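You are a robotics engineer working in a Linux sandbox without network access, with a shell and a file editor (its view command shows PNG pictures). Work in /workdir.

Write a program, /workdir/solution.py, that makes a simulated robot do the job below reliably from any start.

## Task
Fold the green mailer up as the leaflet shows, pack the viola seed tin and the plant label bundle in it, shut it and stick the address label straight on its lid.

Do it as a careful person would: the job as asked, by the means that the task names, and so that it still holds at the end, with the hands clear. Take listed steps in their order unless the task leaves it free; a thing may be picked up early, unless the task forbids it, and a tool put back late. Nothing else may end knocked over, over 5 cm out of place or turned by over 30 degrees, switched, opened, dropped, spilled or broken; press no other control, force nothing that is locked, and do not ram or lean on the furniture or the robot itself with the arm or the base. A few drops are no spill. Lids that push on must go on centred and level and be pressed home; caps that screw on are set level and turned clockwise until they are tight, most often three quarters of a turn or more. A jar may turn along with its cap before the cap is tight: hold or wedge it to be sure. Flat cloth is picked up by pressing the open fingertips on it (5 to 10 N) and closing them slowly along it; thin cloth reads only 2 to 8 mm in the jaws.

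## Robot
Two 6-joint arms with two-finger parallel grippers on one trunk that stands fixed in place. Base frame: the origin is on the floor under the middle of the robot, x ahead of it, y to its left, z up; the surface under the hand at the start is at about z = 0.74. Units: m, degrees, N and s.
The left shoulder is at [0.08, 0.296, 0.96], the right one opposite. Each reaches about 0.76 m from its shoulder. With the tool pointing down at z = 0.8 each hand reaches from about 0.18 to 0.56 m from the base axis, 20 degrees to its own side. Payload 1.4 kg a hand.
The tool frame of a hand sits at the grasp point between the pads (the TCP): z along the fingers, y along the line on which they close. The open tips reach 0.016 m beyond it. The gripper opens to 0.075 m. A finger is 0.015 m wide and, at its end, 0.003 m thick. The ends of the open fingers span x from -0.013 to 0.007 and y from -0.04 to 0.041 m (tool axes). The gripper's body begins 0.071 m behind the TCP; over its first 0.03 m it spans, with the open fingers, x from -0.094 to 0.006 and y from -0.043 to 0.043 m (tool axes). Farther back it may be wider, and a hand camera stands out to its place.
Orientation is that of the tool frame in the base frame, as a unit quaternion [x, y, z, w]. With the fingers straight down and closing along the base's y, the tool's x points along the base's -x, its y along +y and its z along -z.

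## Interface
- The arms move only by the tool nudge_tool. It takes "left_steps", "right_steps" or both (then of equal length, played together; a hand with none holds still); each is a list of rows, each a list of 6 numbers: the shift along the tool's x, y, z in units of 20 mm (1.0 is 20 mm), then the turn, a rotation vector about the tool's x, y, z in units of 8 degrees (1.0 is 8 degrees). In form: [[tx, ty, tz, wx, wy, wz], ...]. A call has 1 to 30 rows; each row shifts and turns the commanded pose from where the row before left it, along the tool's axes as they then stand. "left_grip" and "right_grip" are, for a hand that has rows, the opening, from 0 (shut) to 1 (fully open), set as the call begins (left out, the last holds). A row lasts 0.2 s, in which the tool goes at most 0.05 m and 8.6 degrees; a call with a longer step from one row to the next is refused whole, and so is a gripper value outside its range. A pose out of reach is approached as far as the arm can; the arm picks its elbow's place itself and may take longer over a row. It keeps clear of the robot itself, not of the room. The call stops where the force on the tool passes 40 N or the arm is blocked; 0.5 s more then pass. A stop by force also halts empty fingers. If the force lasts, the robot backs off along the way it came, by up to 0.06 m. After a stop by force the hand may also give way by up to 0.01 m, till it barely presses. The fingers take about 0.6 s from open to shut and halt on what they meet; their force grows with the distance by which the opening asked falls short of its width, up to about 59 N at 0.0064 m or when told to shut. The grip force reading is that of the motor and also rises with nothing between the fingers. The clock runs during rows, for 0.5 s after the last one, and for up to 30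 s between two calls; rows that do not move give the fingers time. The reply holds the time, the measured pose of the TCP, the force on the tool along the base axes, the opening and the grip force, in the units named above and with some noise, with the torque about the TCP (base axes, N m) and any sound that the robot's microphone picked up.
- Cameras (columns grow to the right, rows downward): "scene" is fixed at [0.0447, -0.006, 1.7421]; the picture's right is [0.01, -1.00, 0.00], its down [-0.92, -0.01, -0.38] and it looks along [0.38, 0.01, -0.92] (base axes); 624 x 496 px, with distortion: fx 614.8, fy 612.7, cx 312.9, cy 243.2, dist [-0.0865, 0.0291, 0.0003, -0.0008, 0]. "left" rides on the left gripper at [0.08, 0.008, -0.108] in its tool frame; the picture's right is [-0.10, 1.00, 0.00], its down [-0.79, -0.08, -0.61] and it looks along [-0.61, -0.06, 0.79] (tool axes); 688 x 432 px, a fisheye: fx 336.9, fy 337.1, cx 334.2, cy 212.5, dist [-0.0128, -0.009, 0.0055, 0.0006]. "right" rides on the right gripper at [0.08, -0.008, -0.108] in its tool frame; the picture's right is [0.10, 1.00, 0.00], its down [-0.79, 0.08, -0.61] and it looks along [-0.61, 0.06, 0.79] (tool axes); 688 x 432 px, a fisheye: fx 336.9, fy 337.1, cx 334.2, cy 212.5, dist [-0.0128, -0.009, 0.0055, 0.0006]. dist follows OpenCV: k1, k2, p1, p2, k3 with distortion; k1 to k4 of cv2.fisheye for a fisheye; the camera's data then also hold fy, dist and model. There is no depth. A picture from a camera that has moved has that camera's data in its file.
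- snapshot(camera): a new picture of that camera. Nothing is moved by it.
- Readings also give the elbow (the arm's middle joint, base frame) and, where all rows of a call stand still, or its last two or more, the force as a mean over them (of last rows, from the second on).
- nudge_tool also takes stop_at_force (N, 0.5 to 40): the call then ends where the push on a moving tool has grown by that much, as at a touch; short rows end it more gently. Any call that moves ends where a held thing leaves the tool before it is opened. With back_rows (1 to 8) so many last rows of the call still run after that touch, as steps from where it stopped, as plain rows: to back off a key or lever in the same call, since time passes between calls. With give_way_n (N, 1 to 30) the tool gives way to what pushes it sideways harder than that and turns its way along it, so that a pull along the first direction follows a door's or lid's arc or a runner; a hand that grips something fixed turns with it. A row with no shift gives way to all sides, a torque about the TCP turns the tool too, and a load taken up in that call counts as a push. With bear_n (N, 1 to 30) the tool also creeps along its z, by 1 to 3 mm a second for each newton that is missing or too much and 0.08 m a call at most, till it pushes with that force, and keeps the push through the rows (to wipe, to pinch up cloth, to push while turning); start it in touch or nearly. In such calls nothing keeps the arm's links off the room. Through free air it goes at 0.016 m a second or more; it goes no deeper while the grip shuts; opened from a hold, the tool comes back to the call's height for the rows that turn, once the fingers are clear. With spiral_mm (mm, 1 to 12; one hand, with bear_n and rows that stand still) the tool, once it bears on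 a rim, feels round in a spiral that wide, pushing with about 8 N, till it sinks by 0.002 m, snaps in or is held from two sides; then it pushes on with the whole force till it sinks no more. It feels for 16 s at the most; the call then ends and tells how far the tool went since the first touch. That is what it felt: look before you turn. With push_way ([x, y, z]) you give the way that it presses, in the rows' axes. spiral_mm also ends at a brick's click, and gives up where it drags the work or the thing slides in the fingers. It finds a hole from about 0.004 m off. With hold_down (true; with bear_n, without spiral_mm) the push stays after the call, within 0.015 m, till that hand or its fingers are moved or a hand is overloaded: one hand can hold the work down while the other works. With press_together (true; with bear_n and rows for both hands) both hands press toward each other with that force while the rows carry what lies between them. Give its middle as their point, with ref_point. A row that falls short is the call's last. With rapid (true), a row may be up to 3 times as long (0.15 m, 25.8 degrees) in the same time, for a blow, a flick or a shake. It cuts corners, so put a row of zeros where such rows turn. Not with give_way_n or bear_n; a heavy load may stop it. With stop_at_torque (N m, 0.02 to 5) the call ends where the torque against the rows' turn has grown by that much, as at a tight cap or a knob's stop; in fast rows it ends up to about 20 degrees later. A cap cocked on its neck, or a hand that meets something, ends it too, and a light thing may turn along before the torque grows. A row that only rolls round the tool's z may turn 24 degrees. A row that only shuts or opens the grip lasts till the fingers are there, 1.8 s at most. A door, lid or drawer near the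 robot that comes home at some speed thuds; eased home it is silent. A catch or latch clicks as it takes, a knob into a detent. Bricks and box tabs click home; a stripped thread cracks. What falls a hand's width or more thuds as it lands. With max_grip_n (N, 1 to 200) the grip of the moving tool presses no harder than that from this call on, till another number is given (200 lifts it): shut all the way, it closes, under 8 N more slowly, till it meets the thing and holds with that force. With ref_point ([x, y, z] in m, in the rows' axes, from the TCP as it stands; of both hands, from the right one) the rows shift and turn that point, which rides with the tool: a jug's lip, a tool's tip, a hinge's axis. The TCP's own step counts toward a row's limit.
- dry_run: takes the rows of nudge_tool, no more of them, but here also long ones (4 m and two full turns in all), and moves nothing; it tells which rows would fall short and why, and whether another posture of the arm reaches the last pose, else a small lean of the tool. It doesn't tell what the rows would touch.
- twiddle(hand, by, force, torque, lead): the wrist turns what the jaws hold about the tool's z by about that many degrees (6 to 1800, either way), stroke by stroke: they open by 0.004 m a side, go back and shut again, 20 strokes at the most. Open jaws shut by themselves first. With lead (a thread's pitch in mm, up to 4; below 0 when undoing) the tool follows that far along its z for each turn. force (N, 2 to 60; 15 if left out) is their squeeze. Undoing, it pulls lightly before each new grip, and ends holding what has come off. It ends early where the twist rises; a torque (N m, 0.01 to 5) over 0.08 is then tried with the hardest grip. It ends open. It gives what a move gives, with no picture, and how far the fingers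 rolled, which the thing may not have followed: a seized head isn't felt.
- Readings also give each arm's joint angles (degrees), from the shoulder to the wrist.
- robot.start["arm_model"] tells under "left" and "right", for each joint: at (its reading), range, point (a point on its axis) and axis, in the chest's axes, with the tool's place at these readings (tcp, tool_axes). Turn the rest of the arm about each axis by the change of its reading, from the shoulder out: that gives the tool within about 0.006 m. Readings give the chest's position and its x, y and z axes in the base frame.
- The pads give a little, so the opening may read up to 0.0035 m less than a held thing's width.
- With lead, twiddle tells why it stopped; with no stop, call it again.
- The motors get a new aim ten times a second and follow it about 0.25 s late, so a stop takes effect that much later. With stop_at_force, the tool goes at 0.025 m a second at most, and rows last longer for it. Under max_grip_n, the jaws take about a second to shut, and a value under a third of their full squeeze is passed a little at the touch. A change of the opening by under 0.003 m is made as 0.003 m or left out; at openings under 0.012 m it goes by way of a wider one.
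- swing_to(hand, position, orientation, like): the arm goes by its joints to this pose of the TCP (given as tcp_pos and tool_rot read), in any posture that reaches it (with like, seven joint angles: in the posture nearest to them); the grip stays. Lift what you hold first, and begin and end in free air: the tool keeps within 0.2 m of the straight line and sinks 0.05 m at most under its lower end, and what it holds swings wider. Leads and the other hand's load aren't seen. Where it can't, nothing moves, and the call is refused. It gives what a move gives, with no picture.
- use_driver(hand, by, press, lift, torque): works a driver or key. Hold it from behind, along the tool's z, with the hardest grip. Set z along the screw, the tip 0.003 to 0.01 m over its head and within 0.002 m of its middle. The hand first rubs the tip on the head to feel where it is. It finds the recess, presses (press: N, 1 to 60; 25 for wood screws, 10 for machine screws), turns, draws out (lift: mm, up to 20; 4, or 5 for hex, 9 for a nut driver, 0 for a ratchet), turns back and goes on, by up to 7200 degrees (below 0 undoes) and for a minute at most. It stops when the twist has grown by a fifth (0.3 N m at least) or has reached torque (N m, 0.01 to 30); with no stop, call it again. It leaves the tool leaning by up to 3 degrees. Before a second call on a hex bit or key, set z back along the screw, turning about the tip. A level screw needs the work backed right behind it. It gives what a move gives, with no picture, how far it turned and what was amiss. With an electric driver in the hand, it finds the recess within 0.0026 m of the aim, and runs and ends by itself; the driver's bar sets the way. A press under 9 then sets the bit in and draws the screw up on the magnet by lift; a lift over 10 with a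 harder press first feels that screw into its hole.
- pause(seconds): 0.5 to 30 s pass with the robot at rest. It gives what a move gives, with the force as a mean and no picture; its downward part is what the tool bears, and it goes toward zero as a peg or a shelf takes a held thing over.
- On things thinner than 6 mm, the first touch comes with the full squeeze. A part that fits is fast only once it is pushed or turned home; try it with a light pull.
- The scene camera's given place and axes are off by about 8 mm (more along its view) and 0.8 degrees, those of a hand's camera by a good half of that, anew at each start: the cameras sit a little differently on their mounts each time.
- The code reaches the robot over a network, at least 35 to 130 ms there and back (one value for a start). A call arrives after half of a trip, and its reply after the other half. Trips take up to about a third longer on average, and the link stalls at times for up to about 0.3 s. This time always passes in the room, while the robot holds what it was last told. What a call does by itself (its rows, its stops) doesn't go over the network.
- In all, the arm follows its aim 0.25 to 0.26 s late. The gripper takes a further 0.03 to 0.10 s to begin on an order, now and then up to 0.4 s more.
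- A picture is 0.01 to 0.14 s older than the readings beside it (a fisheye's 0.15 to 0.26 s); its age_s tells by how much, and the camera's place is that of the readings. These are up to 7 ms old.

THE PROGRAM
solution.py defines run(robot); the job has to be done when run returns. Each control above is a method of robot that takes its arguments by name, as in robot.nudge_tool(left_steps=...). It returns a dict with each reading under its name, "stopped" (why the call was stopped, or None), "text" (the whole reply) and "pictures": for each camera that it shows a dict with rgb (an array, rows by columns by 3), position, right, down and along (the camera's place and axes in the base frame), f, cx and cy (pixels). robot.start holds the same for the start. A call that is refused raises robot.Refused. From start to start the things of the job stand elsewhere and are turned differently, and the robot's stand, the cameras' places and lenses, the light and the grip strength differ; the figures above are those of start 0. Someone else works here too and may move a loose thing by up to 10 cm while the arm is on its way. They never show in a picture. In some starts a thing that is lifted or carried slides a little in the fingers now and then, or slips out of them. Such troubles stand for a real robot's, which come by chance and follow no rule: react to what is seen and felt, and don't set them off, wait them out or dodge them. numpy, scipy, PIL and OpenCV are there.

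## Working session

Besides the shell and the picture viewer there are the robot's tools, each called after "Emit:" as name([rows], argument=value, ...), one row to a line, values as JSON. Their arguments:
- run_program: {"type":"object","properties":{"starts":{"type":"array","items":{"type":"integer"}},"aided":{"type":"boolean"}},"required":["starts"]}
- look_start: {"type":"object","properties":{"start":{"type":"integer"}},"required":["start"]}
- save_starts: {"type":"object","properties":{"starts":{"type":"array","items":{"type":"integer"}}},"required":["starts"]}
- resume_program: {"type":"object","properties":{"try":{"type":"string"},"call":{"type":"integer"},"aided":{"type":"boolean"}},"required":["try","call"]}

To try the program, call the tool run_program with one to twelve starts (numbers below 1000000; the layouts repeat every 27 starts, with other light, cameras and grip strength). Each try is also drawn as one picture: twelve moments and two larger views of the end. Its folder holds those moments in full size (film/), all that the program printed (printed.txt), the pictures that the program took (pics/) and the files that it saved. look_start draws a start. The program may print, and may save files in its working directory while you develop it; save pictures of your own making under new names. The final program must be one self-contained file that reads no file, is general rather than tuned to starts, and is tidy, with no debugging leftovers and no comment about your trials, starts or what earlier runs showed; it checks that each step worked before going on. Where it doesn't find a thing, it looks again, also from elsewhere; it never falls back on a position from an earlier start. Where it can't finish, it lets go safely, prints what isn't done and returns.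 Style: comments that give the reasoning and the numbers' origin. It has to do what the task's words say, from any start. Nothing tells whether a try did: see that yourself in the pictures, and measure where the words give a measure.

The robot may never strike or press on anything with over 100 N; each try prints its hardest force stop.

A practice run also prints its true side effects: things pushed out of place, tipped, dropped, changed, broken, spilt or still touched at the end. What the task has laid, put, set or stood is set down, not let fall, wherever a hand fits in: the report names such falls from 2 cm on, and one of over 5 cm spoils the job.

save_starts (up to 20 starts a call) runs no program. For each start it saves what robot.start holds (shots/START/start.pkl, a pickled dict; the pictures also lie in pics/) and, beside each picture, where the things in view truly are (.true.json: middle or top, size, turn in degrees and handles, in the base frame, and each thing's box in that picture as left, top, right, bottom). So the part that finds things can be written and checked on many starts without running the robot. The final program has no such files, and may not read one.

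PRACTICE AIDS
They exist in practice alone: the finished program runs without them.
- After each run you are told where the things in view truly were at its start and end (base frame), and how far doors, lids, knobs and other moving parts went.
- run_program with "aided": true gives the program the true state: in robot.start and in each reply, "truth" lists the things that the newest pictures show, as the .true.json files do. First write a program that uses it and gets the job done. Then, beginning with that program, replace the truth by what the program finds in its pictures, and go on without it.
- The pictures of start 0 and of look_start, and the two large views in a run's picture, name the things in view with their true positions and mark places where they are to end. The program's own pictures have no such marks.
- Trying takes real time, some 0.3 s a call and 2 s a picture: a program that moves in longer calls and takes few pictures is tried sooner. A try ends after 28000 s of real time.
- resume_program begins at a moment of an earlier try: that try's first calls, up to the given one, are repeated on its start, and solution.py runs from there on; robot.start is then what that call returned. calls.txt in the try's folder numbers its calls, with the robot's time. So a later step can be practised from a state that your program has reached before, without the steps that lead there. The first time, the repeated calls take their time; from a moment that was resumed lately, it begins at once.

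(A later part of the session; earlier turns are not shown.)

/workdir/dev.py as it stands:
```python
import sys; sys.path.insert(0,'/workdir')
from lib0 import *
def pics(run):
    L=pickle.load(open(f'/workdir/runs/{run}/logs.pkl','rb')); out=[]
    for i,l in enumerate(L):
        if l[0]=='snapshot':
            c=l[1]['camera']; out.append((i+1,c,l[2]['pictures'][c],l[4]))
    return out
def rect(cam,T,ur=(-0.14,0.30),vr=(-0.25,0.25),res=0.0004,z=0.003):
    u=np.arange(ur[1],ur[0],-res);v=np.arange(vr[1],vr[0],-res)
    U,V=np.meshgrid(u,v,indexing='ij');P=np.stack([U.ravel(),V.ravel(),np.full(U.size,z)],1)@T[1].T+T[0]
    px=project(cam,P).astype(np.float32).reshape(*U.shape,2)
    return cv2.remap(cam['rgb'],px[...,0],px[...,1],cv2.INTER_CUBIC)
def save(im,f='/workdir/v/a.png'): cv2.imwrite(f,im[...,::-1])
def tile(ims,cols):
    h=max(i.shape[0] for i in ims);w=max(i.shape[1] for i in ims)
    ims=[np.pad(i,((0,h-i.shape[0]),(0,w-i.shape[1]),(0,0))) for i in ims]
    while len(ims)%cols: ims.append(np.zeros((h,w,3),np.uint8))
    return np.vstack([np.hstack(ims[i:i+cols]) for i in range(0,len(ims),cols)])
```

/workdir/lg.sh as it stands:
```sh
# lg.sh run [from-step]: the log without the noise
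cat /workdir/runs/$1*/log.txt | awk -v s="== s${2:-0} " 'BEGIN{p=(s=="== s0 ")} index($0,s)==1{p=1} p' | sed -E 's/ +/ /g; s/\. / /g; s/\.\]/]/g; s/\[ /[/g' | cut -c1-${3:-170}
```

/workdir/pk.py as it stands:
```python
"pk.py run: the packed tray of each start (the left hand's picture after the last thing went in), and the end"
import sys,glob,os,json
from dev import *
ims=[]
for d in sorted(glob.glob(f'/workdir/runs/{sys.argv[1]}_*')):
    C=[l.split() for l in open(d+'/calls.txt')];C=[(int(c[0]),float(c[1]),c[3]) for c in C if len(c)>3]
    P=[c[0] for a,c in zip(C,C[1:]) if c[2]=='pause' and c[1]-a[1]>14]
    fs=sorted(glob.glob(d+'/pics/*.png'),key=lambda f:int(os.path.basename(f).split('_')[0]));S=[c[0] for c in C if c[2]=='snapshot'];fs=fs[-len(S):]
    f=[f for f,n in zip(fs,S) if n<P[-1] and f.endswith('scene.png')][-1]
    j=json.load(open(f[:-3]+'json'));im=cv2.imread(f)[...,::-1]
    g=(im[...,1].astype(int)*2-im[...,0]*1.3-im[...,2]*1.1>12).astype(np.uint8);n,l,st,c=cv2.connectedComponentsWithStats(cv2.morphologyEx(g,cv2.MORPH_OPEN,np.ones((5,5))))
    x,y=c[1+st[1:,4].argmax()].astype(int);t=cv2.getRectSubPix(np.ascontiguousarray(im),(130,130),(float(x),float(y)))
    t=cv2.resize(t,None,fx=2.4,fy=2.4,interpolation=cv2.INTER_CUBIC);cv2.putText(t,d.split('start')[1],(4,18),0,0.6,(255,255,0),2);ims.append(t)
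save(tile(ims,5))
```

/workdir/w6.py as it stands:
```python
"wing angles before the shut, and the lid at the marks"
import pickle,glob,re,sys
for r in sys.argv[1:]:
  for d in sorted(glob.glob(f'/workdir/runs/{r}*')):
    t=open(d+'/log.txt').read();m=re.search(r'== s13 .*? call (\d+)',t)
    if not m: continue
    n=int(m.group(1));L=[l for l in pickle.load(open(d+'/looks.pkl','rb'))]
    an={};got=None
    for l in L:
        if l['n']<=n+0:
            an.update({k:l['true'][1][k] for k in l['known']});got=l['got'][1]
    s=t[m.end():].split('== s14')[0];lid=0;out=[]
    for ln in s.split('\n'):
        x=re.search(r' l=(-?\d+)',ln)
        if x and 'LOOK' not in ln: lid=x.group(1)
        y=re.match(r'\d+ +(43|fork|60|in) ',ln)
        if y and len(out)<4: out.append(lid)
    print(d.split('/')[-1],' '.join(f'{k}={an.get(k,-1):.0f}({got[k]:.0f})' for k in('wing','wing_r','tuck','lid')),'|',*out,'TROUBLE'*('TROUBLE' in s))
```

Emit:
run_program(starts=[425,426,427,428,429,430,431,432], aided=true)

```text
start 425: the program ran to its end; ended at 1212 s after 623 calls; force stops 1, the hardest at 40 N; side effects: none; picture: runs/145_start425/film.png
truly, at the start (base frame, m): green mailer middle [0.354, -0.013, 0.741], turned -99.0 degrees; viola seed tin middle [0.385, 0.361, 0.748], turned -176.0 degrees; green mailer inside top [0.358, -0.014, 0.743], turned -99.0 degrees; plant label bundle middle [0.57, 0.198, 0.748], turned 178.0 degrees; address label middle [0.306, -0.396, 0.815], turned -65.0 degrees; green mailer right outer wall middle [0.334, -0.136, 0.741], turned to -0.0 degrees (shut 90.0, open 0.0); green mailer left inner wall middle [0.386, 0.175, 0.741], turned to 0.0 degrees (shut 90.0, open 0.0); green mailer right wall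 top middle [0.328, -0.169, 0.741], turned to 0.0 degrees (shut 90.0, open 0.0); green mailer right front ear middle [0.254, -0.112, 0.741], turned to -0.0 degrees (shut 90.0, open 0.0); green mailer left wall top middle [0.38, 0.142, 0.741], turned to 0.0 degrees (shut 90.0, open 0.0); green mailer right inner wall middle [0.322, -0.202, 0.741], turned to 0.0 degrees (shut 90.0, open 0.0); green mailer right back ear middle [0.417, -0.139, 0.741], turned to 0.0 degrees (shut 90.0, open 0.0); green mailer left outer wall middle [0.374, 0.109, 0.741], turned to -0.0 degrees (shut 90.0, open 0.0); green mailer front wall middle [0.271, 0.001, 0.741], turned to 0.0 degrees (shut 90.0, open 0.0); green mailer left front ear middle [0.291, 0.112, 0.741], turned to -0.0 degrees (shut 90.0, open 0.0); green mailer back wall middle [0.437, -0.027, 0.741], turned to -0.0 degrees (shut 90.0, open 0.0)
truly, at the end (base frame, m): address label middle [0.417, -0.007, 0.802], turned -88.0 degrees; green mailer right wall top middle [0.419, -0.081, 0.802], turned to 92.5 degrees (shut 90.0, open 0.0); green mailer left wall top middle [0.413, 0.099, 0.803], turned to 80.4 degrees (shut 90.0, open 0.0); green mailer right outer wall middle [0.419, -0.084, 0.772], turned to 89.6 degrees (shut 90.0, open 0.0); green mailer left outer wall middle [0.413, 0.103, 0.772], turned to 89.6 degrees (shut 90.0, open 0.0); green mailer right inner wall middle [0.419, -0.077, 0.772], turned to 86.9 degrees (shut 90.0, open 0.0); green mailer right lid wing middle [0.42, -0.073, 0.778], turned to 90.6 degrees (shut 90.0, open 0.0); green mailer left inner wall middle [0.413, 0.096, 0.774], turned to 98.8 degrees (shut 90.0, open 0.0); label feeder middle [0.342, -0.379, 0.777], turned -65.0 degrees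; green mailer lid middle [0.416, 0.009, 0.8], turned to 91.5 degrees (shut 90.0, open 0.0); green mailer front wall middle [0.362, 0.007, 0.772], turned to 89.3 degrees (shut 90.0, open 0.0); green mailer back wall middle [0.469, 0.011, 0.772], turned to 91.1 degrees (shut 90.0, open 0.0); cover card middle [0.358, 0.535, 0.751], turned -89.0 degrees; batten rest middle [0.406, 0.535, 0.744], turned -90.0 degrees; blue blotter middle [0.443, 0.535, 0.751], turned -89.0 degrees; pink blotter middle [0.273, 0.535, 0.751], turned -91.0 degrees
truly, parts that move: green mailer right outer wall turns from 90 (shut) to 0 (open) degrees: -0 at the start, -2.7 to 90.4 on the way, 89.6 at the end; green mailer left inner wall turns from 90 (shut) to 0 (open) degrees: 0 at the start, -0.1 to 108.9 on the way, 98.8 at the end; green mailer right wall top turns from 90 (shut) to 0 (open) degrees: 0 at the start, 0 to 99.1 on the way, 92.5 at the end; green mailer right front ear turns from 90 (shut) to 0 (open) degrees: -0 at the start, -30.3 to 142 on the way, 89.5 at the end; green mailer left wall top turns from 90 (shut) to 0 (open) degrees: 0 at the start, -0.5 to 90.9 on the way, 80.4 at the end; green mailer right inner wall turns from 90 (shut) to 0 (open) degrees: 0 at the start, -0.1 to 109.5 on the way, 86.9 at the end; green mailer right back ear turns from 90 (shut) to 0 (open) degrees: 0 at the start, -27.4 to 167.1 on the way, 89.5 at the end; green mailer left outer wall turns from 90 (shut) to 0 (open) degrees: -0 at the start, -4.8 to 90.4 on the way, 89.6 at the end
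The mailer is folded, packed, shut and labelled.

start 426: the program ran to its end; ended at 1289 s after 650 calls; force stops 0; side effects: none; picture: runs/145_start426/film.png
truly, at the start (base frame, m): green mailer middle [0.318, 0.061, 0.741], turned -60.0 degrees; viola seed tin middle [0.247, 0.427, 0.748], turned 122.0 degrees; green mailer inside top [0.321, 0.063, 0.743], turned -60.0 degrees; plant label bundle middle [0.462, 0.414, 0.748], turned -141.0 degrees; address label middle [0.371, -0.294, 0.815], turned -103.0 degrees; green mailer front wall middle [0.246, 0.019, 0.741], turned to 0.0 degrees (shut 90.0, open 0.0); green mailer left back ear middle [0.332, 0.201, 0.741], turned to 0.0 degrees (shut 90.0, open 0.0); green mailer right front ear middle [0.304, -0.078, 0.741], turned to -0.0 degrees (shut 90.0, open 0.0); green mailer left lid wing middle [0.41, 0.235, 0.741], turned to 0.0 degrees (shut 90.0, open 0.0); green mailer right outer wall middle [0.38, -0.046, 0.741], turned to -0.0 degrees (shut 90.0, open 0.0); green mailer left inner wall middle [0.222, 0.227, 0.741], turned to 0.0 degrees (shut 90.0, open 0.0); green mailer left wall top middle [0.239, 0.198, 0.741], turned to 0.0 degrees (shut 90.0, open 0.0); green mailer left outer wall middle [0.256, 0.169, 0.741], turned to -0.0 degrees (shut 90.0, open 0.0); green mailer left front ear middle [0.189, 0.118, 0.741], turned to -0.0 degrees (shut 90.0, open 0.0); green mailer right wall top middle [0.397, -0.075, 0.741], turned to 0.0 degrees (shut 90.0, open 0.0); green mailer back wall middle [0.391, 0.104, 0.741], turned to -0.0 degrees (shut 90.0, open 0.0)
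truly, at the end (base frame, m): address label middle [0.416, -0.031, 0.802], turned -90.0 degrees; label feeder middle [0.411, -0.304, 0.777], turned -103.0 degrees; green mailer left wall top middle [0.414, 0.078, 0.803], turned to 81.6 degrees (shut 90.0, open 0.0); green mailer right wall top middle [0.416, -0.102, 0.802], turned to 91.6 degrees (shut 90.0, open 0.0); green mailer left outer wall middle [0.414, 0.082, 0.772], turned to 89.6 degrees (shut 90.0, open 0.0); green mailer right outer wall middle [0.416, -0.105, 0.772], turned to 89.6 degrees (shut 90.0, open 0.0); green mailer left inner wall middle [0.414, 0.075, 0.774], turned to 97.7 degrees (shut 90.0, open 0.0); green mailer left lid wing middle [0.415, 0.071, 0.778], turned to 89.0 degrees (shut 90.0, open 0.0); green mailer right lid wing middle [0.417, -0.094, 0.778], turned to 89.0 degrees (shut 90.0, open 0.0); green mailer right inner wall middle [0.416, -0.098, 0.772], turned to 87.7 degrees (shut 90.0, open 0.0); green mailer lid middle [0.415, -0.012, 0.8], turned to 91.4 degrees (shut 90.0, open 0.0); green mailer front wall middle [0.361, -0.012, 0.772], turned to 89.3 degrees (shut 90.0, open 0.0); green mailer back wall middle [0.468, -0.011, 0.772], turned to 91.1 degrees (shut 90.0, open 0.0); leaflet middle [0.711, 0.089, 0.873], turned -86.0 degrees; blue blotter middle [0.393, 0.585, 0.751], turned -89.0 degrees; batten rest middle [0.356, 0.585, 0.744], turned -90.0 degrees
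truly, parts that move: green mailer front wall turns from 90 (shut) to 0 (open) degrees: 0 at the start, 0 to 145.1 on the way, 89.3 at the end; green mailer left back ear turns from 90 (shut) to 0 (open) degrees: 0 at the start, -40.8 to 167.2 on the way, 89.5 at the end; green mailer right front ear turns from 90 (shut) to 0 (open) degrees: -0 at the start, -24.3 to 141.4 on the way, 89.5 at the end; green mailer left lid wing turns from 90 (shut) to 0 (open) degrees: 0 at the start, -34.2 to 157.1 on the way, 89 at the end; green mailer right outer wall turns from 90 (shut) to 0 (open) degrees: -0 at the start, -0.1 to 90.4 on the way, 89.6 at the end; green mailer left inner wall turns from 90 (shut) to 0 (open) degrees: 0 at the start, -0.1 to 110.5 on the way, 97.7 at the end; green mailer left wall top turns from 90 (shut) to 0 (open) degrees: 0 at the start, -0.6 to 93.7 on the way, 81.6 at the end; green mailer left outer wall turns from 90 (shut) to 0 (open) degrees: -0 at the start, -4.9 to 90.9 on the way, 89.6 at the end
The mailer is folded, packed, shut and labelled.

start 427: the program ran to its end; ended at 1374 s after 676 calls; force stops 0; side effects: none; picture: runs/145_start427/film.png
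truly, at the start (base frame, m): green mailer middle [0.375, -0.008, 0.741], turned -78.0 degrees; viola seed tin middle [0.336, 0.322, 0.748], turned 127.0 degrees; green mailer inside top [0.379, -0.007, 0.743], turned -78.0 degrees; plant label bundle middle [0.521, 0.248, 0.748], turned 28.0 degrees; address label middle [0.366, -0.43, 0.815], turned -113.0 degrees; green mailer left inner wall middle [0.334, 0.178, 0.741], turned to 0.0 degrees (shut 90.0, open 0.0); green mailer left wall top middle [0.341, 0.146, 0.741], turned to 0.0 degrees (shut 90.0, open 0.0); green mailer left outer wall middle [0.348, 0.113, 0.741], turned to -0.0 degrees (shut 90.0, open 0.0); green mailer right front ear middle [0.319, -0.137, 0.741], turned to -0.0 degrees (shut 90.0, open 0.0); green mailer left back ear middle [0.431, 0.12, 0.741], turned to 0.0 degrees (shut 90.0, open 0.0); green mailer left front ear middle [0.27, 0.085, 0.741], turned to -0.0 degrees (shut 90.0, open 0.0); green mailer front wall middle [0.293, -0.026, 0.741], turned to 0.0 degrees (shut 90.0, open 0.0); green mailer right outer wall middle [0.402, -0.129, 0.741], turned to -0.0 degrees (shut 90.0, open 0.0); green mailer right wall top middle [0.409, -0.162, 0.741], turned to 0.0 degrees (shut 90.0, open 0.0); green mailer right inner wall middle [0.416, -0.195, 0.741], turned to 0.0 degrees (shut 90.0, open 0.0); green mailer left lid wing middle [0.515, 0.129, 0.741], turned to 0.0 degrees (shut 90.0, open 0.0)
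truly, at the end (base frame, m): green mailer middle [0.409, 0.005, 0.741], turned -95.0 degrees; address label middle [0.408, -0.016, 0.802], turned -95.0 degrees; green mailer right wall top middle [0.402, -0.085, 0.802], turned to 92.5 degrees (shut 90.0, open 0.0); green mailer left wall top middle [0.417, 0.095, 0.803], turned to 75.6 degrees (shut 90.0, open 0.0); green mailer right outer wall middle [0.401, -0.088, 0.772], turned to 89.6 degrees (shut 90.0, open 0.0); green mailer left outer wall middle [0.417, 0.098, 0.772], turned to 89.7 degrees (shut 90.0, open 0.0); green mailer right lid wing middle [0.404, -0.076, 0.778], turned to 90.5 degrees (shut 90.0, open 0.0); green mailer right inner wall middle [0.402, -0.081, 0.772], turned to 86.8 degrees (shut 90.0, open 0.0); green mailer left inner wall middle [0.417, 0.091, 0.774], turned to 103.5 degrees (shut 90.0, open 0.0); green mailer lid middle [0.41, 0.005, 0.8], turned to 91.4 degrees (shut 90.0, open 0.0); green mailer front wall middle [0.356, 0.01, 0.772], turned to 89.3 degrees (shut 90.0, open 0.0); green mailer back wall middle [0.462, 0.001, 0.772], turned to 91.1 degrees (shut 90.0, open 0.0); label feeder middle [0.404, -0.446, 0.777], turned -113.0 degrees; cover card middle [0.408, 0.485, 0.751], turned -89.0 degrees; batten rest middle [0.456, 0.485, 0.744], turned -90.0 degrees; pink blotter middle [0.323, 0.485, 0.751], turned -91.0 degrees
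truly, parts that move: green mailer left inner wall turns from 90 (shut) to 0 (open) degrees: 0 at the start, -0.2 to 114 on the way, 103.5 at the end; green mailer left wall top turns from 90 (shut) to 0 (open) degrees: 0 at the start, 0 to 86.2 on the way, 75.6 at the end; green mailer left outer wall turns from 90 (shut) to 0 (open) degrees: -0 at the start, -0 to 90.5 on the way, 89.7 at the end; green mailer right front ear turns from 90 (shut) to 0 (open) degrees: -0 at the start, -34.4 to 158.6 on the way, 89.5 at the end; green mailer left back ear turns from 90 (shut) to 0 (open) degrees: 0 at the start, -24.1 to 165.6 on the way, 89.5 at the end; green mailer left front ear turns from 90 (shut) to 0 (open) degrees: -0 at the start, -30.4 to 159.6 on the way, 90 at the end; green mailer front wall turns from 90 (shut) to 0 (open) degrees: 0 at the start, 0 to 147.5 on the way, 89.3 at the end; green mailer right outer wall turns from 90 (shut) to 0 (open) degrees: -0 at the start, -4.9 to 90.5 on the way, 89.6 at the end
396 While trying to pack the seed tin: the viola seed tin does not show in the tray.
The mailer is folded, packed, shut and labelled.

start 428: the program ran to its end; ended at 1347 s after 659 calls; force stops 0; side effects: none; picture: runs/145_start428/film.png
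truly, at the start (base frame, m): green mailer middle [0.373, -0.06, 0.741], turned -74.0 degrees; viola seed tin middle [0.405, 0.265, 0.748], turned 66.0 degrees; green mailer inside top [0.377, -0.059, 0.743], turned -74.0 degrees; plant label bundle middle [0.557, 0.219, 0.748], turned -26.0 degrees; address label middle [0.483, -0.332, 0.815], turned -90.0 degrees; green mailer front wall middle [0.292, -0.082, 0.741], turned to 0.0 degrees (shut 90.0, open 0.0); green mailer right front ear middle [0.324, -0.191, 0.741], turned to -0.0 degrees (shut 90.0, open 0.0); pink blotter middle [0.273, 0.485, 0.751], turned -91.0 degrees; green mailer right outer wall middle [0.406, -0.179, 0.741], turned to -0.0 degrees (shut 90.0, open 0.0); cover card middle [0.358, 0.485, 0.751], turned -89.0 degrees; green mailer right wall top middle [0.415, -0.212, 0.741], turned to 0.0 degrees (shut 90.0, open 0.0); green mailer left front ear middle [0.263, 0.027, 0.741], turned to -0.0 degrees (shut 90.0, open 0.0); green mailer back wall middle [0.454, -0.037, 0.741], turned to -0.0 degrees (shut 90.0, open 0.0); green mailer right inner wall middle [0.424, -0.244, 0.741], turned to 0.0 degrees (shut 90.0, open 0.0); batten rest middle [0.406, 0.485, 0.744], turned -90.0 degrees; green mailer right back ear middle [0.483, -0.147, 0.741], turned to 0.0 degrees (shut 90.0, open 0.0)
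truly, at the end (base frame, m): address label middle [0.413, -0.027, 0.802], turned -90.0 degrees; green mailer left wall top middle [0.413, 0.083, 0.803], turned to 79.4 degrees (shut 90.0, open 0.0); green mailer right wall top middle [0.414, -0.098, 0.802], turned to 92.5 degrees (shut 90.0, open 0.0); green mailer left outer wall middle [0.413, 0.086, 0.772], turned to 89.6 degrees (shut 90.0, open 0.0); green mailer right outer wall middle [0.414, -0.101, 0.772], turned to 89.6 degrees (shut 90.0, open 0.0); green mailer left inner wall middle [0.413, 0.079, 0.774], turned to 99.9 degrees (shut 90.0, open 0.0); green mailer left lid wing middle [0.415, 0.075, 0.778], turned to 89.1 degrees (shut 90.0, open 0.0); green mailer right inner wall middle [0.414, -0.094, 0.772], turned to 86.9 degrees (shut 90.0, open 0.0); green mailer right lid wing middle [0.415, -0.089, 0.778], turned to 90.5 degrees (shut 90.0, open 0.0); label feeder middle [0.524, -0.332, 0.777], turned -90.0 degrees; green mailer lid middle [0.414, -0.008, 0.8], turned to 91.5 degrees (shut 90.0, open 0.0); green mailer front wall middle [0.36, -0.008, 0.772], turned to 89.3 degrees (shut 90.0, open 0.0); green mailer tuck flap middle [0.363, -0.008, 0.771], turned to 88.1 degrees (shut 90.0, open 0.0); green mailer back wall middle [0.467, -0.007, 0.772], turned to 91.1 degrees (shut 90.0, open 0.0); cover card middle [0.358, 0.485, 0.751], turned -89.0 degrees; batten rest middle [0.406, 0.485, 0.744], turned -90.0 degrees
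truly, parts that move: green mailer front wall turns from 90 (shut) to 0 (open) degrees: 0 at the start, 0 to 147.8 on the way, 89.3 at the end; green mailer right front ear turns from 90 (shut) to 0 (open) degrees: -0 at the start, -31.8 to 157.6 on the way, 89.5 at the end; green mailer right outer wall turns from 90 (shut) to 0 (open) degrees: -0 at the start, -0.2 to 90.5 on the way, 89.6 at the end; green mailer right wall top turns from 90 (shut) to 0 (open) degrees: 0 at the start, 0 to 99.1 on the way, 92.5 at the end; green mailer left front ear turns from 90 (shut) to 0 (open) degrees: -0 at the start, -33.4 to 161.2 on the way, 89.5 at the end; green mailer back wall turns from 90 (shut) to 0 (open) degrees: -0 at the start, -0.1 to 91.5 on the way, 91.1 at the end; green mailer right inner wall turns from 90 (shut) to 0 (open) degrees: 0 at the start, 0 to 111 on the way, 86.9 at the end; green mailer right back ear turns from 90 (shut) to 0 (open) degrees: 0 at the start, -27.8 to 164.6 on the way, 89.5 at the end
The mailer is folded, packed, shut and labelled.

start 429: the program ran to its end; ended at 1265 s after 653 calls; force stops 0; side effects: none; picture: runs/145_start429/film.png
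truly, at the start (base frame, m): green mailer middle [0.386, 0.042, 0.741], turned -124.0 degrees; viola seed tin middle [0.335, 0.32, 0.748], turned -94.0 degrees; green mailer inside top [0.389, 0.04, 0.743], turned -124.0 degrees; plant label bundle middle [0.439, 0.267, 0.748], turned 76.0 degrees; address label middle [0.519, -0.405, 0.815], turned -88.0 degrees; green mailer front wall middle [0.317, 0.089, 0.741], turned to 0.0 degrees (shut 90.0, open 0.0); green mailer left front ear middle [0.382, 0.182, 0.741], turned to -0.0 degrees (shut 90.0, open 0.0); green mailer right inner wall middle [0.278, -0.116, 0.741], turned to 0.0 degrees (shut 90.0, open 0.0); green mailer right wall top middle [0.297, -0.088, 0.741], turned to 0.0 degrees (shut 90.0, open 0.0); green mailer left outer wall middle [0.456, 0.145, 0.741], turned to -0.0 degrees (shut 90.0, open 0.0); green mailer right front ear middle [0.254, -0.005, 0.741], turned to -0.0 degrees (shut 90.0, open 0.0); green mailer right outer wall middle [0.316, -0.06, 0.741], turned to -0.0 degrees (shut 90.0, open 0.0); green mailer left wall top middle [0.475, 0.173, 0.741], turned to 0.0 degrees (shut 90.0, open 0.0); green mailer left inner wall middle [0.494, 0.2, 0.741], turned to 0.0 degrees (shut 90.0, open 0.0); green mailer right back ear middle [0.39, -0.098, 0.741], turned to 0.0 degrees (shut 90.0, open 0.0); green mailer back wall middle [0.455, -0.005, 0.741], turned to -0.0 degrees (shut 90.0, open 0.0)
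truly, at the end (base frame, m): address label middle [0.412, -0.026, 0.802], turned -89.0 degrees; green mailer left wall top middle [0.409, 0.084, 0.803], turned to 82.7 degrees (shut 90.0, open 0.0); green mailer right wall top middle [0.412, -0.096, 0.802], turned to 91.4 degrees (shut 90.0, open 0.0); green mailer left outer wall middle [0.409, 0.087, 0.772], turned to 89.6 degrees (shut 90.0, open 0.0); green mailer right outer wall middle [0.412, -0.1, 0.772], turned to 89.6 degrees (shut 90.0, open 0.0); green mailer left inner wall middle [0.409, 0.08, 0.773], turned to 96.6 degrees (shut 90.0, open 0.0); green mailer left lid wing middle [0.41, 0.076, 0.778], turned to 89.0 degrees (shut 90.0, open 0.0); green mailer right inner wall middle [0.412, -0.093, 0.772], turned to 87.9 degrees (shut 90.0, open 0.0); green mailer right lid wing middle [0.413, -0.087, 0.778], turned to 92.1 degrees (shut 90.0, open 0.0); green mailer lid middle [0.411, -0.006, 0.8], turned to 91.5 degrees (shut 90.0, open 0.0); green mailer front wall middle [0.357, -0.007, 0.772], turned to 89.3 degrees (shut 90.0, open 0.0); label feeder middle [0.559, -0.404, 0.777], turned -88.0 degrees; cover card middle [0.408, 0.485, 0.751], turned -89.0 degrees; pink blotter middle [0.323, 0.485, 0.751], turned -91.0 degrees; batten rest middle [0.456, 0.485, 0.744], turned -90.0 degrees; blue blotter middle [0.493, 0.485, 0.751], turned -89.0 degrees
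truly, parts that move: green mailer front wall turns from 90 (shut) to 0 (open) degrees: 0 at the start, -0.1 to 147.2 on the way, 89.3 at the end; green mailer left front ear turns from 90 (shut) to 0 (open) degrees: -0 at the start, -29.1 to 162 on the way, 89.5 at the end; green mailer right inner wall turns from 90 (shut) to 0 (open) degrees: 0 at the start, -0.2 to 111 on the way, 87.9 at the end; green mailer right wall top turns from 90 (shut) to 0 (open) degrees: 0 at the start, -0.5 to 98.2 on the way, 91.4 at the end; green mailer left outer wall turns from 90 (shut) to 0 (open) degrees: -0 at the start, -1.9 to 90.6 on the way, 89.6 at the end; green mailer right front ear turns from 90 (shut) to 0 (open) degrees: -0 at the start, -31.8 to 163.4 on the way, 89.6 at the end; green mailer right outer wall turns from 90 (shut) to 0 (open) degrees: -0 at the start, -7.3 to 90.4 on the way, 89.6 at the end; green mailer left wall top turns from 90 (shut) to 0 (open) degrees: 0 at the start, 0 to 99 on the way, 82.7 at the end
494 While trying to fold the left wing: the crease wing is at 18 degrees.
The mailer is folded, packed, shut and labelled.

start 430: the program ran to its end; ended at 1265 s after 634 calls; force stops 0; side effects: none; picture: runs/145_start430/film.png
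truly, at the start (base frame, m): green mailer middle [0.319, -0.019, 0.741], turned -69.0 degrees; viola seed tin middle [0.472, 0.281, 0.748], turned -87.0 degrees; green mailer inside top [0.322, -0.018, 0.743], turned -69.0 degrees; plant label bundle middle [0.269, 0.278, 0.748], turned -33.0 degrees; address label middle [0.48, -0.334, 0.815], turned -57.0 degrees; green mailer right front ear middle [0.283, -0.155, 0.741], turned to -0.0 degrees (shut 90.0, open 0.0); green mailer right outer wall middle [0.364, -0.134, 0.741], turned to -0.0 degrees (shut 90.0, open 0.0); green mailer right wall top middle [0.376, -0.166, 0.741], turned to 0.0 degrees (shut 90.0, open 0.0); green mailer left wall top middle [0.261, 0.128, 0.741], turned to 0.0 degrees (shut 90.0, open 0.0); green mailer left inner wall middle [0.249, 0.159, 0.741], turned to 0.0 degrees (shut 90.0, open 0.0); green mailer left outer wall middle [0.273, 0.096, 0.741], turned to -0.0 degrees (shut 90.0, open 0.0); green mailer front wall middle [0.241, -0.05, 0.741], turned to 0.0 degrees (shut 90.0, open 0.0); green mailer left back ear middle [0.354, 0.117, 0.741], turned to 0.0 degrees (shut 90.0, open 0.0); green mailer right inner wall middle [0.389, -0.197, 0.741], turned to 0.0 degrees (shut 90.0, open 0.0); green mailer right back ear middle [0.437, -0.094, 0.741], turned to 0.0 degrees (shut 90.0, open 0.0); green mailer left front ear middle [0.2, 0.056, 0.741], turned to -0.0 degrees (shut 90.0, open 0.0)
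truly, at the end (base frame, m): address label middle [0.379, 0.002, 0.802], turned -86.0 degrees; green mailer right wall top middle [0.383, -0.069, 0.803], turned to 89.8 degrees (shut 90.0, open 0.0); green mailer left wall top middle [0.37, 0.111, 0.803], turned to 80.6 degrees (shut 90.0, open 0.0); green mailer right outer wall middle [0.384, -0.072, 0.772], turned to 89.5 degrees (shut 90.0, open 0.0); green mailer left outer wall middle [0.369, 0.114, 0.772], turned to 89.6 degrees (shut 90.0, open 0.0); green mailer left inner wall middle [0.37, 0.107, 0.774], turned to 98.6 degrees (shut 90.0, open 0.0); green mailer right lid wing middle [0.384, -0.061, 0.778], turned to 89.3 degrees (shut 90.0, open 0.0); green mailer right inner wall middle [0.383, -0.065, 0.773], turned to 89.5 degrees (shut 90.0, open 0.0); green mailer lid middle [0.377, 0.021, 0.8], turned to 91.5 degrees (shut 90.0, open 0.0); label feeder middle [0.514, -0.312, 0.777], turned -57.0 degrees; green mailer front wall middle [0.323, 0.017, 0.772], turned to 89.3 degrees (shut 90.0, open 0.0); green mailer tuck flap middle [0.326, 0.017, 0.771], turned to 88.1 degrees (shut 90.0, open 0.0); green mailer back wall middle [0.429, 0.025, 0.772], turned to 91.1 degrees (shut 90.0, open 0.0); cover card middle [0.308, 0.485, 0.751], turned -89.0 degrees; batten rest middle [0.356, 0.485, 0.744], turned -90.0 degrees; blue blotter middle [0.393, 0.485, 0.751], turned -89.0 degrees
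truly, parts that move: green mailer right front ear turns from 90 (shut) to 0 (open) degrees: -0 at the start, -30.6 to 155.5 on the way, 89.5 at the end; green mailer right outer wall turns from 90 (shut) to 0 (open) degrees: -0 at the start, -0.2 to 90.4 on the way, 89.5 at the end; green mailer right wall top turns from 90 (shut) to 0 (open) degrees: 0 at the start, 0 to 99.4 on the way, 89.8 at the end; green mailer left wall top turns from 90 (shut) to 0 (open) degrees: 0 at the start, -0.1 to 89.3 on the way, 80.6 at the end; green mailer left inner wall turns from 90 (shut) to 0 (open) degrees: 0 at the start, -0.1 to 111.6 on the way, 98.6 at the end; green mailer left outer wall turns from 90 (shut) to 0 (open) degrees: -0 at the start, -5.4 to 90.4 on the way, 89.6 at the end; green mailer front wall turns from 90 (shut) to 0 (open) degrees: 0 at the start, 0 to 147.6 on the way, 89.3 at the end; green mailer left back ear turns from 90 (shut) to 0 (open) degrees: 0 at the start, -32.3 to 162.4 on the way, 89.5 at the end
The mailer is folded, packed, shut and labelled.

start 431: the program ran to its end; ended at 1254 s after 631 calls; force stops 0; side effects: none; picture: runs/145_start431/film.png
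truly, at the start (base frame, m): green mailer middle [0.283, 0.176, 0.741], turned -91.0 degrees; viola seed tin middle [0.284, 0.469, 0.748], turned -146.0 degrees; green mailer inside top [0.287, 0.176, 0.743], turned -91.0 degrees; plant label bundle middle [0.423, 0.414, 0.748], turned 161.0 degrees; address label middle [0.389, -0.252, 0.815], turned -101.0 degrees; green mailer right wall top middle [0.281, 0.018, 0.741], turned to 0.0 degrees (shut 90.0, open 0.0); green mailer right outer wall middle [0.281, 0.052, 0.741], turned to -0.0 degrees (shut 90.0, open 0.0); green mailer right inner wall middle [0.28, -0.015, 0.741], turned to 0.0 degrees (shut 90.0, open 0.0); green mailer right front ear middle [0.199, 0.064, 0.741], turned to -0.0 degrees (shut 90.0, open 0.0); green mailer right back ear middle [0.364, 0.061, 0.741], turned to 0.0 degrees (shut 90.0, open 0.0); green mailer front wall middle [0.199, 0.178, 0.741], turned to -0.0 degrees (shut 90.0, open 0.0); green mailer back wall middle [0.367, 0.175, 0.741], turned to -0.0 degrees (shut 90.0, open 0.0); green mailer right lid wing middle [0.448, 0.069, 0.741], turned to 0.0 degrees (shut 90.0, open 0.0); green mailer left inner wall middle [0.286, 0.367, 0.741], turned to 0.0 degrees (shut 90.0, open 0.0); green mailer left wall top middle [0.286, 0.334, 0.741], turned to 0.0 degrees (shut 90.0, open 0.0); green mailer left outer wall middle [0.285, 0.3, 0.741], turned to -0.0 degrees (shut 90.0, open 0.0)
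truly, at the end (base frame, m): address label middle [0.378, 0.023, 0.802], turned -89.0 degrees; green mailer right wall top middle [0.377, -0.047, 0.802], turned to 92.7 degrees (shut 90.0, open 0.0); green mailer left wall top middle [0.372, 0.134, 0.803], turned to 76.0 degrees (shut 90.0, open 0.0); green mailer right outer wall middle [0.377, -0.05, 0.772], turned to 89.6 degrees (shut 90.0, open 0.0); green mailer left outer wall middle [0.372, 0.137, 0.772], turned to 89.7 degrees (shut 90.0, open 0.0); green mailer right lid wing middle [0.378, -0.039, 0.778], turned to 89.5 degrees (shut 90.0, open 0.0); green mailer right inner wall middle [0.377, -0.043, 0.772], turned to 86.6 degrees (shut 90.0, open 0.0); green mailer left inner wall middle [0.372, 0.13, 0.774], turned to 103.1 degrees (shut 90.0, open 0.0); label feeder middle [0.429, -0.26, 0.777], turned -101.0 degrees; green mailer lid middle [0.375, 0.043, 0.8], turned to 91.4 degrees (shut 90.0, open 0.0); green mailer front wall middle [0.321, 0.042, 0.772], turned to 89.3 degrees (shut 90.0, open 0.0); green mailer back wall middle [0.428, 0.045, 0.772], turned to 91.1 degrees (shut 90.0, open 0.0); cover card middle [0.358, 0.635, 0.751], turned -89.0 degrees; pink blotter middle [0.273, 0.635, 0.751], turned -91.0 degrees; batten rest middle [0.406, 0.635, 0.744], turned -90.0 degrees; blue blotter middle [0.443, 0.635, 0.751], turned -89.0 degrees
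truly, parts that move: green mailer right wall top turns from 90 (shut) to 0 (open) degrees: 0 at the start, -0.1 to 99.4 on the way, 92.7 at the end; green mailer right outer wall turns from 90 (shut) to 0 (open) degrees: -0 at the start, -0.1 to 90.4 on the way, 89.6 at the end; green mailer right inner wall turns from 90 (shut) to 0 (open) degrees: 0 at the start, 0 to 110.7 on the way, 86.6 at the end; green mailer right front ear turns from 90 (shut) to 0 (open) degrees: -0 at the start, -27.9 to 155.5 on the way, 89.5 at the end; green mailer right back ear turns from 90 (shut) to 0 (open) degrees: 0 at the start, -27.8 to 162.9 on the way, 89.5 at the end; green mailer front wall turns from 90 (shut) to 0 (open) degrees: -0 at the start, -0.1 to 146.9 on the way, 89.3 at the end; green mailer back wall turns from 90 (shut) to 0 (open) degrees: -0 at the start, -0 to 91.3 on the way, 91.1 at the end; green mailer right lid wing turns from 90 (shut) to 0 (open) degrees: 0 at the start, -53.5 to 153 on the way, 89.5 at the end
The mailer is folded, packed, shut and labelled.

start 432: the program ran to its end; ended at 1432 s after 715 calls; force stops 1, the hardest at 40 N; side effects: none; picture: runs/145_start432/film.png
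truly, at the start (base frame, m): green mailer middle [0.262, 0.03, 0.741], turned -84.0 degrees; viola seed tin middle [0.348, 0.322, 0.748], turned -77.0 degrees; green mailer inside top [0.266, 0.03, 0.743], turned -84.0 degrees; plant label bundle middle [0.457, 0.369, 0.748], turned -151.0 degrees; address label middle [0.477, -0.249, 0.815], turned -65.0 degrees; green mailer right outer wall middle [0.276, -0.094, 0.741], turned to -0.0 degrees (shut 90.0, open 0.0); green mailer right wall top middle [0.279, -0.127, 0.741], turned to 0.0 degrees (shut 90.0, open 0.0); green mailer right front ear middle [0.192, -0.092, 0.741], turned to -0.0 degrees (shut 90.0, open 0.0); green mailer right back ear middle [0.357, -0.074, 0.741], turned to 0.0 degrees (shut 90.0, open 0.0); green mailer right inner wall middle [0.283, -0.16, 0.741], turned to 0.0 degrees (shut 90.0, open 0.0); green mailer front wall middle [0.179, 0.021, 0.741], turned to 0.0 degrees (shut 90.0, open 0.0); green mailer back wall middle [0.346, 0.039, 0.741], turned to -0.0 degrees (shut 90.0, open 0.0); green mailer right lid wing middle [0.439, -0.056, 0.741], turned to 0.0 degrees (shut 90.0, open 0.0); green mailer lid middle [0.428, 0.048, 0.741], turned to -0.0 degrees (shut 90.0, open 0.0); green mailer left inner wall middle [0.242, 0.22, 0.741], turned to 0.0 degrees (shut 90.0, open 0.0); green mailer left outer wall middle [0.249, 0.153, 0.741], turned to -0.0 degrees (shut 90.0, open 0.0)
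truly, at the end (base frame, m): address label middle [0.41, -0.009, 0.802], turned -90.0 degrees; green mailer right wall top middle [0.405, -0.08, 0.803], turned to 86.2 degrees (shut 90.0, open 0.0); green mailer left wall top middle [0.403, 0.1, 0.803], turned to 84.1 degrees (shut 90.0, open 0.0); green mailer right outer wall middle [0.405, -0.083, 0.772], turned to 89.6 degrees (shut 90.0, open 0.0); green mailer left outer wall middle [0.403, 0.104, 0.772], turned to 89.6 degrees (shut 90.0, open 0.0); green mailer right inner wall middle [0.405, -0.076, 0.773], turned to 93.1 degrees (shut 90.0, open 0.0); green mailer right lid wing middle [0.406, -0.072, 0.778], turned to 90.1 degrees (shut 90.0, open 0.0); green mailer left inner wall middle [0.403, 0.096, 0.773], turned to 95.2 degrees (shut 90.0, open 0.0); green mailer left lid wing middle [0.405, 0.092, 0.778], turned to 89.1 degrees (shut 90.0, open 0.0); label feeder middle [0.514, -0.232, 0.777], turned -65.0 degrees; green mailer lid middle [0.404, 0.01, 0.8], turned to 91.5 degrees (shut 90.0, open 0.0); green mailer front wall middle [0.35, 0.01, 0.772], turned to 89.3 degrees (shut 90.0, open 0.0); green mailer back wall middle [0.457, 0.01, 0.772], turned to 91.1 degrees (shut 90.0, open 0.0); blue blotter middle [0.393, 0.535, 0.751], turned -89.0 degrees; batten rest middle [0.355, 0.535, 0.744], turned -90.0 degrees; cover card middle [0.308, 0.535, 0.751], turned -89.0 degrees
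truly, parts that move: green mailer right outer wall turns from 90 (shut) to 0 (open) degrees: -0 at the start, -0.1 to 90.8 on the way, 89.6 at the end; green mailer right wall top turns from 90 (shut) to 0 (open) degrees: 0 at the start, 0 to 88.2 on the way, 86.2 at the end; green mailer right front ear turns from 90 (shut) to 0 (open) degrees: -0 at the start, -27.9 to 154.6 on the way, 89.5 at the end; green mailer right back ear turns from 90 (shut) to 0 (open) degrees: 0 at the start, -28 to 168.3 on the way, 89.5 at the end; green mailer right inner wall turns from 90 (shut) to 0 (open) degrees: 0 at the start, -0.2 to 109.8 on the way, 93.1 at the end; green mailer front wall turns from 90 (shut) to 0 (open) degrees: 0 at the start, 0 to 146.6 on the way, 89.3 at the end; green mailer back wall turns from 90 (shut) to 0 (open) degrees: -0 at the start, -0 to 92.9 on the way, 91.1 at the end; green mailer right lid wing turns from 90 (shut) to 0 (open) degrees: 0 at the start, -32.5 to 153.7 on the way, 90.1 at the end
291 While trying to fold one side wall: a move stopped in row 4 (right hand): the force on the tool passed its limit at 40 N (the readings are from after the stop).
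504 While trying to pack the label bundle: the plant label bundle did not go down into the tray.
The mailer is folded, packed, shut and labelled.
```

```bash
cd /workdir && python w6.py 145; python pk.py 145; sh lg.sh 145_start427 8 | head -22; sh lg.sh 145_start429 11 | head -14;  sh lg.sh 145_start432 6 | head -24; sh lg.sh 145_start432 8 | head -40
```

```text
145_start425 wing=89(90) wing_r=91(93) tuck=63(64) lid=-1(-2) | 26 39 59 78 
145_start426 wing=88(91) wing_r=88(88) tuck=70(75) lid=-1(-0) | 24 38 56 76 
145_start427 wing=88(90) wing_r=91(93) tuck=70(73) lid=-1(-1) | 21 34 53 74 
145_start428 wing=89(91) wing_r=91(91) tuck=68(69) lid=1(-2) | 26 43 56 76 
145_start429 wing=87(87) wing_r=92(93) tuck=70(71) lid=-1(-1) | 22 34 51 75 
145_start430 wing=89(92) wing_r=89(92) tuck=74(84) lid=-1(-1) | 22 33 54 76 
145_start431 wing=89(91) wing_r=90(90) tuck=67(69) lid=2(-1) | 25 40 60 77 
145_start432 wing=88(90) wing_r=90(94) tuck=66(66) lid=2(-1) | 25 40 62 78 
== s8 pack the seed tin call 368 clock 771.0 MB 455
369 score 0.33 [7.5 -29.3 0 ] | d [-1 2] 0 
372 hover [-3 1.7 0 ] 0.00 fw=89 | d [-1 2] 0 L[-72 376 98][-1 1 3]g74.7
376 gripped score 0.63 [0.5 0.5 0 ] -0 | d [-2 2] 0 L[-63 364 8][0 0 1]g54.3
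381 above score 0.43 [4.9 1.7 0 ] -88 lwt=79 | d [42 -126] 22 L[-3 -9 87][-1 1 1]g54.1
383 seated | d [62 -163] 24 L[18 -18 27][3 -8 12]g54.1
387 pushed | d [62 -163] 24 L[19 -12 25][3 -2 6]g42.1
395 LOOK [525 -173 42] fw=92 l=8 llw=8 lwt=82 POSE [6.5 11 11.4] ERR l=8(-1) llw=8(-5) ex 0.54
396 score 0.29 [-11.4 -53.5 0 ] lwt=78 l=-1 fw=89 | d [-12 -4] -11 R[-96 -17 121][0 1 1]g30.2
396 TROUBLE While trying to pack the seed tin: the viola seed tin does not show in the tray.
415 LOOK [521 -186 32] tf=3 llw=-5 rlw=7 lwt=82 POSE [3.1 -1.8 1.4] ERR rlw=7(-0)
416 score 0.36 [2.3 -9.4 0 ] lwt=78 rlw=-0 | d [-2 3] -1 R[-63 175 119][3 3 -1]g44.1
 plan [521 -186 32] Lj2=130 Rj2=93 Rj3=9
 plan -> [400 -30 0]
421 pinched | d [-3 2] -1 R[-13 90 32][2 1 2]g8.8
429 LOOK [395 -36 0] fw=92 lwt=82
437 hover [-5.2 -5.3 0 ] 0.00 lwt=78 | d [-1 3] 0 L[-21 160 94][1 -2 1]g75.0
441 gripped score 0.59 [-0.5 -2 0 ] -1 fw=89 | d [-0 2] 0 L[3 139 9][2 -2 2]g55.6
446 above score 0.55 [2.4 3.1 0 ] -89 tf=0 | d [-0 2] 0 L[-6 -8 85][-4 2 -2]g55.6
448 seated | d [-1 2] 0 L[14 -12 14][-1 2 -1]g55.6
452 pushed | d [-0 2] 0 L[16 -9 18][0 1 -1]g41.6
460 LOOK [397 -36 -1] fw=92 lwt=82
== s11 fold the left wing call 475 clock 906.7 MB 458
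479 pinched riw=86 rwt=94 | d [0 7] 0 R[-12 85 31][3 -4 1]g9.0
482 LOOK [392 16 0] rwt=82 riw=98
486 pinched llw=-3 riw=86 rwt=94 | d [-0 1] 0 L[52 105 120][0 3 2]g2.4 R[-14 92 29][1 -3 -1]g8.7
488 top llw=66 l=-0 | d [1 1] -1 L[36 91 121][3 1 3]g2.1 R[-14 92 29][1 -3 -1]g8.7
494 LOOK [394 17 0] l=2 llw=18 rwt=82 riw=98
494 TROUBLE While trying to fold the left wing: the crease wing is at 18 degrees.
513 LOOK [394 17 0] 
517 pinched riw=87 rwt=93 | d [-1 3] 0 R[-14 89 30][1 -1 0]g9.0
520 LOOK [394 19 0] rwt=82 riw=98
524 pinched llw=-2 riw=87 rwt=93 | d [-1 -0] 0 L[52 103 117][-1 1 -1]g2.4 R[-18 94 28][-1 1 -2]g9.0
526 top llw=66 l=-1 | d [-0 0] -1 L[36 89 119][3 -2 1]g2.1 R[-17 94 28][-1 1 -2]g9.0
532 LOOK [394 22 1] llw=18 rwt=82 riw=98
535 wing llw=149 l=-5 riw=86 rwt=94 | d [0 -1] -1 L[40 50 122][9 1 8]g0.0 R[-17 95 28][0 1 -2]g9.0
== s6 fold one side wall call 263 clock 617.5 MB 457
 plan [404 38 -12] Rchest=8
 plan -> [450 90 -20]
270 LOOK [450 87 -18] bw=72 lfe=98 rfe=89 lbe=96
274 LOOK [452 85 -18] ERR lfe=97(89)
276 seat lfe=88 fw=93 | d [-1 2] 1 L[7 39 7][1 5 4]g40.5 R[-56 63 53][0 1 6]g0.0
281 pinched rlw=9 fw=88 | d [-0 3] 1 L[7 39 7][1 5 4]g40.5 R[79 106 114][1 4 -1]g2.0
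283 seat l=6 llw=28 bw=89 rlw=-9 | d [-0 3] 1 L[7 39 7][1 5 4]g40.5 R[55 106 117][4 4 -1]g2.0
288 LOOK [455 86 -18] fw=90 bw=83 lfe=97 rbe=108 llw=31 rlw=-4 ERR lfe=97(87) rbe=108(101)
 ! 291 stopped in row 4 (right hand): the force on the tool passed its limit at 40 N (the readings are from after the stop); the commande
291 TROUBLE While trying to fold one side wall: a move stopped in row 4 (right hand): the force on the tool passed its limit at 40 N (the readings are from after the stop
311 LOOK [457 89 -18] fw=88 lfe=79 rfe=93 rbe=102 llw=28 liw=0
 plan [457 89 -18] Rroom=2
315 LOOK [460 88 -19] rbe=105 POSE [3.5 -3.4 -0.3]
322 edge9 lfe=82 rbe=101 rfe=90 | d [-4 2] 0 L[3 31 7][-1 -3 4]g40.7 R[6 183 15][-2 -1 1]g75.0
325 prised rwt=10 riw=3 | d [-4 2] 0 L[4 34 7][0 0 4]g40.5 R[5 121 91][-3 -12 1]g74.8
328 LOOK [460 87 -19] lfe=79 rfe=96 rbe=107 POSE [2.3 -3.5 -0.2]
332 edge3 lfe=82 rbe=101 rfe=90 | d [-3 3] 0 L[5 33 7][0 -1 4]g40.6 R[-1 182 15][-4 -1 1]g74.9
335 prised rwt=27 riw=13 row=31 | d [-3 3] 0 L[5 35 7][0 1 4]g40.5 R[-2 128 87][-5 -4 -3]g74.8
338 LOOK [460 87 -19] rfe=96 rbe=108 row=9 rwt=10 riw=5 POSE [2.5 -3.3 -0.1] ERR rbe=108(101)
342 pinched rwt=20 rbe=101 rfe=90 riw=12 row=4 | d [-3 2] 0 L[5 34 7][1 0 4]g40.5 R[1 190 29][1 -3 3]g2.2
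344 top rwt=8 riw=1 row=86 | d [-3 2] 0 L[5 34 7][1 -1 4]g40.5 R[1 92 105][1 -1 -3]g2.2
349 LOOK [460 87 -20] rfe=94 rbe=108 row=43 riw=6
354 LOOK [461 87 -20] lbe=92 POSE [2.5 -2.8 -0.2]
== s8 pack the seed tin call 447 clock 916.3 MB 457
448 score 0.31 [7.5 -29.2 0 ] | d [-1 1] 0 
 plan [406 -3 -5] Llid=2
451 hover [-3.5 0.6 0 ] 0.01 fw=89 | d [-1 2] 0 L[-86 328 97][1 -1 1]g74.9
455 gripped score 0.57 [1 -0 0] -0 | d [-1 2] 0 L[-84 317 7][-1 -1 0]g54.5
460 above score 0.62 [3 0.4 0 ] 90 | d [-1 1] 0 L[-6 -10 85][-4 0 -2]g54.5
462 seated l=1 | d [2 -0] 1 L[15 -15 17][0 -5 2]g54.5
466 pushed | d [4 -1] 1 L[16 -14 20][-1 -4 2]g42.4
474 LOOK [411 -6 -4] fw=92
475 score 0.79 [17.3 -19.6 0 ] | d [-1 2] 0 
476 score 0.75 [17 -14.6 0 ] | d [-1 2] 0 
== s9 pack the label bundle call 476 clock 955.0 MB 457
477 score 0.20 [7.5 -1.3 0 ] | d [-1 2] 0 
 plan [411 -6 -4] Llid=16
 plan -> [390 -30 24]
482 pinched fw=89 | d [-1 4] 0 R[-14 88 31][1 -2 1]g8.8
490 LOOK [383 -33 24] fw=92 l=4
 plan [383 -33 24] Lchest=3
493 hover [2.3 2.2 0 ] 0.00 tf=-0 fw=89 | d [-0 2] 0 L[209 330 96][0 2 0]g42.4
497 gripped score 0.69 [-1 0.5 0 ] 0 | d [-0 2] 0 L[224 331 4][-3 -1 -3]g21.3
502 above score 0.65 [0.4 -3.5 -0 ] -90 | d [0 1] 0 L[-22 -6 85][-1 -1 3]g21.3
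504 seated | d [0 1] 0 L[-24 -4 23][1 -2 13]g21.3
504 TROUBLE While trying to pack the label bundle: the plant label bundle did not go down into the tray.
522 LOOK [382 -32 24] fw=92 tf=3
527 above score 0.64 [0.4 -3.5 0 ] 90 tf=-0 fw=89 | d [1 0] 0 L[-21 -4 82][1 1 -1]g21.3
529 seated | d [1 0] 0 L[-24 -2 22][1 0 12]g21.3
537 LOOK [384 -32 24] fw=92
538 score 0.67 [-24.3 -6.2 0 ] | d [-1 1] 0 
== s10 fold the tuck flap call 538 clock 1049.5 MB 457
 plan [384 -32 24] Lj5=4
 plan -> [400 15 4]
543 pinched fw=89 | d [-1 2] 0 R[-14 89 31][1 -1 1]g8.8
551 LOOK [400 17 4] 
555 pinched rwt=80 riw=100 | d [-1 4] 0 R[-13 87 30][2 -2 0]g8.8
558 LOOK [400 21 4] fw=92
562 pinched l=7 tf=15 fw=89 | d [3 1] -2 L[34 55 197][-1 0 0]g3.1 R[-14 88 26][1 -5 -4]g9.0
564 top rwt=85 l=-3 bw=90 riw=96 tf=115 | d [-6 -2] -5 L[10 57 163][-21 2 25]g9.2 R[-20 90 22][-5 -3 -8]g9.9
574 LOOK [394 20 0] l=4 tf=71 llw=-12 rwt=82
== s11 fold the left wing call 574 clock 1130.0 MB 457
578 pinched rwt=87 | d [-1 2] 0 R[-15 89 33][0 0 3]g9.0
```

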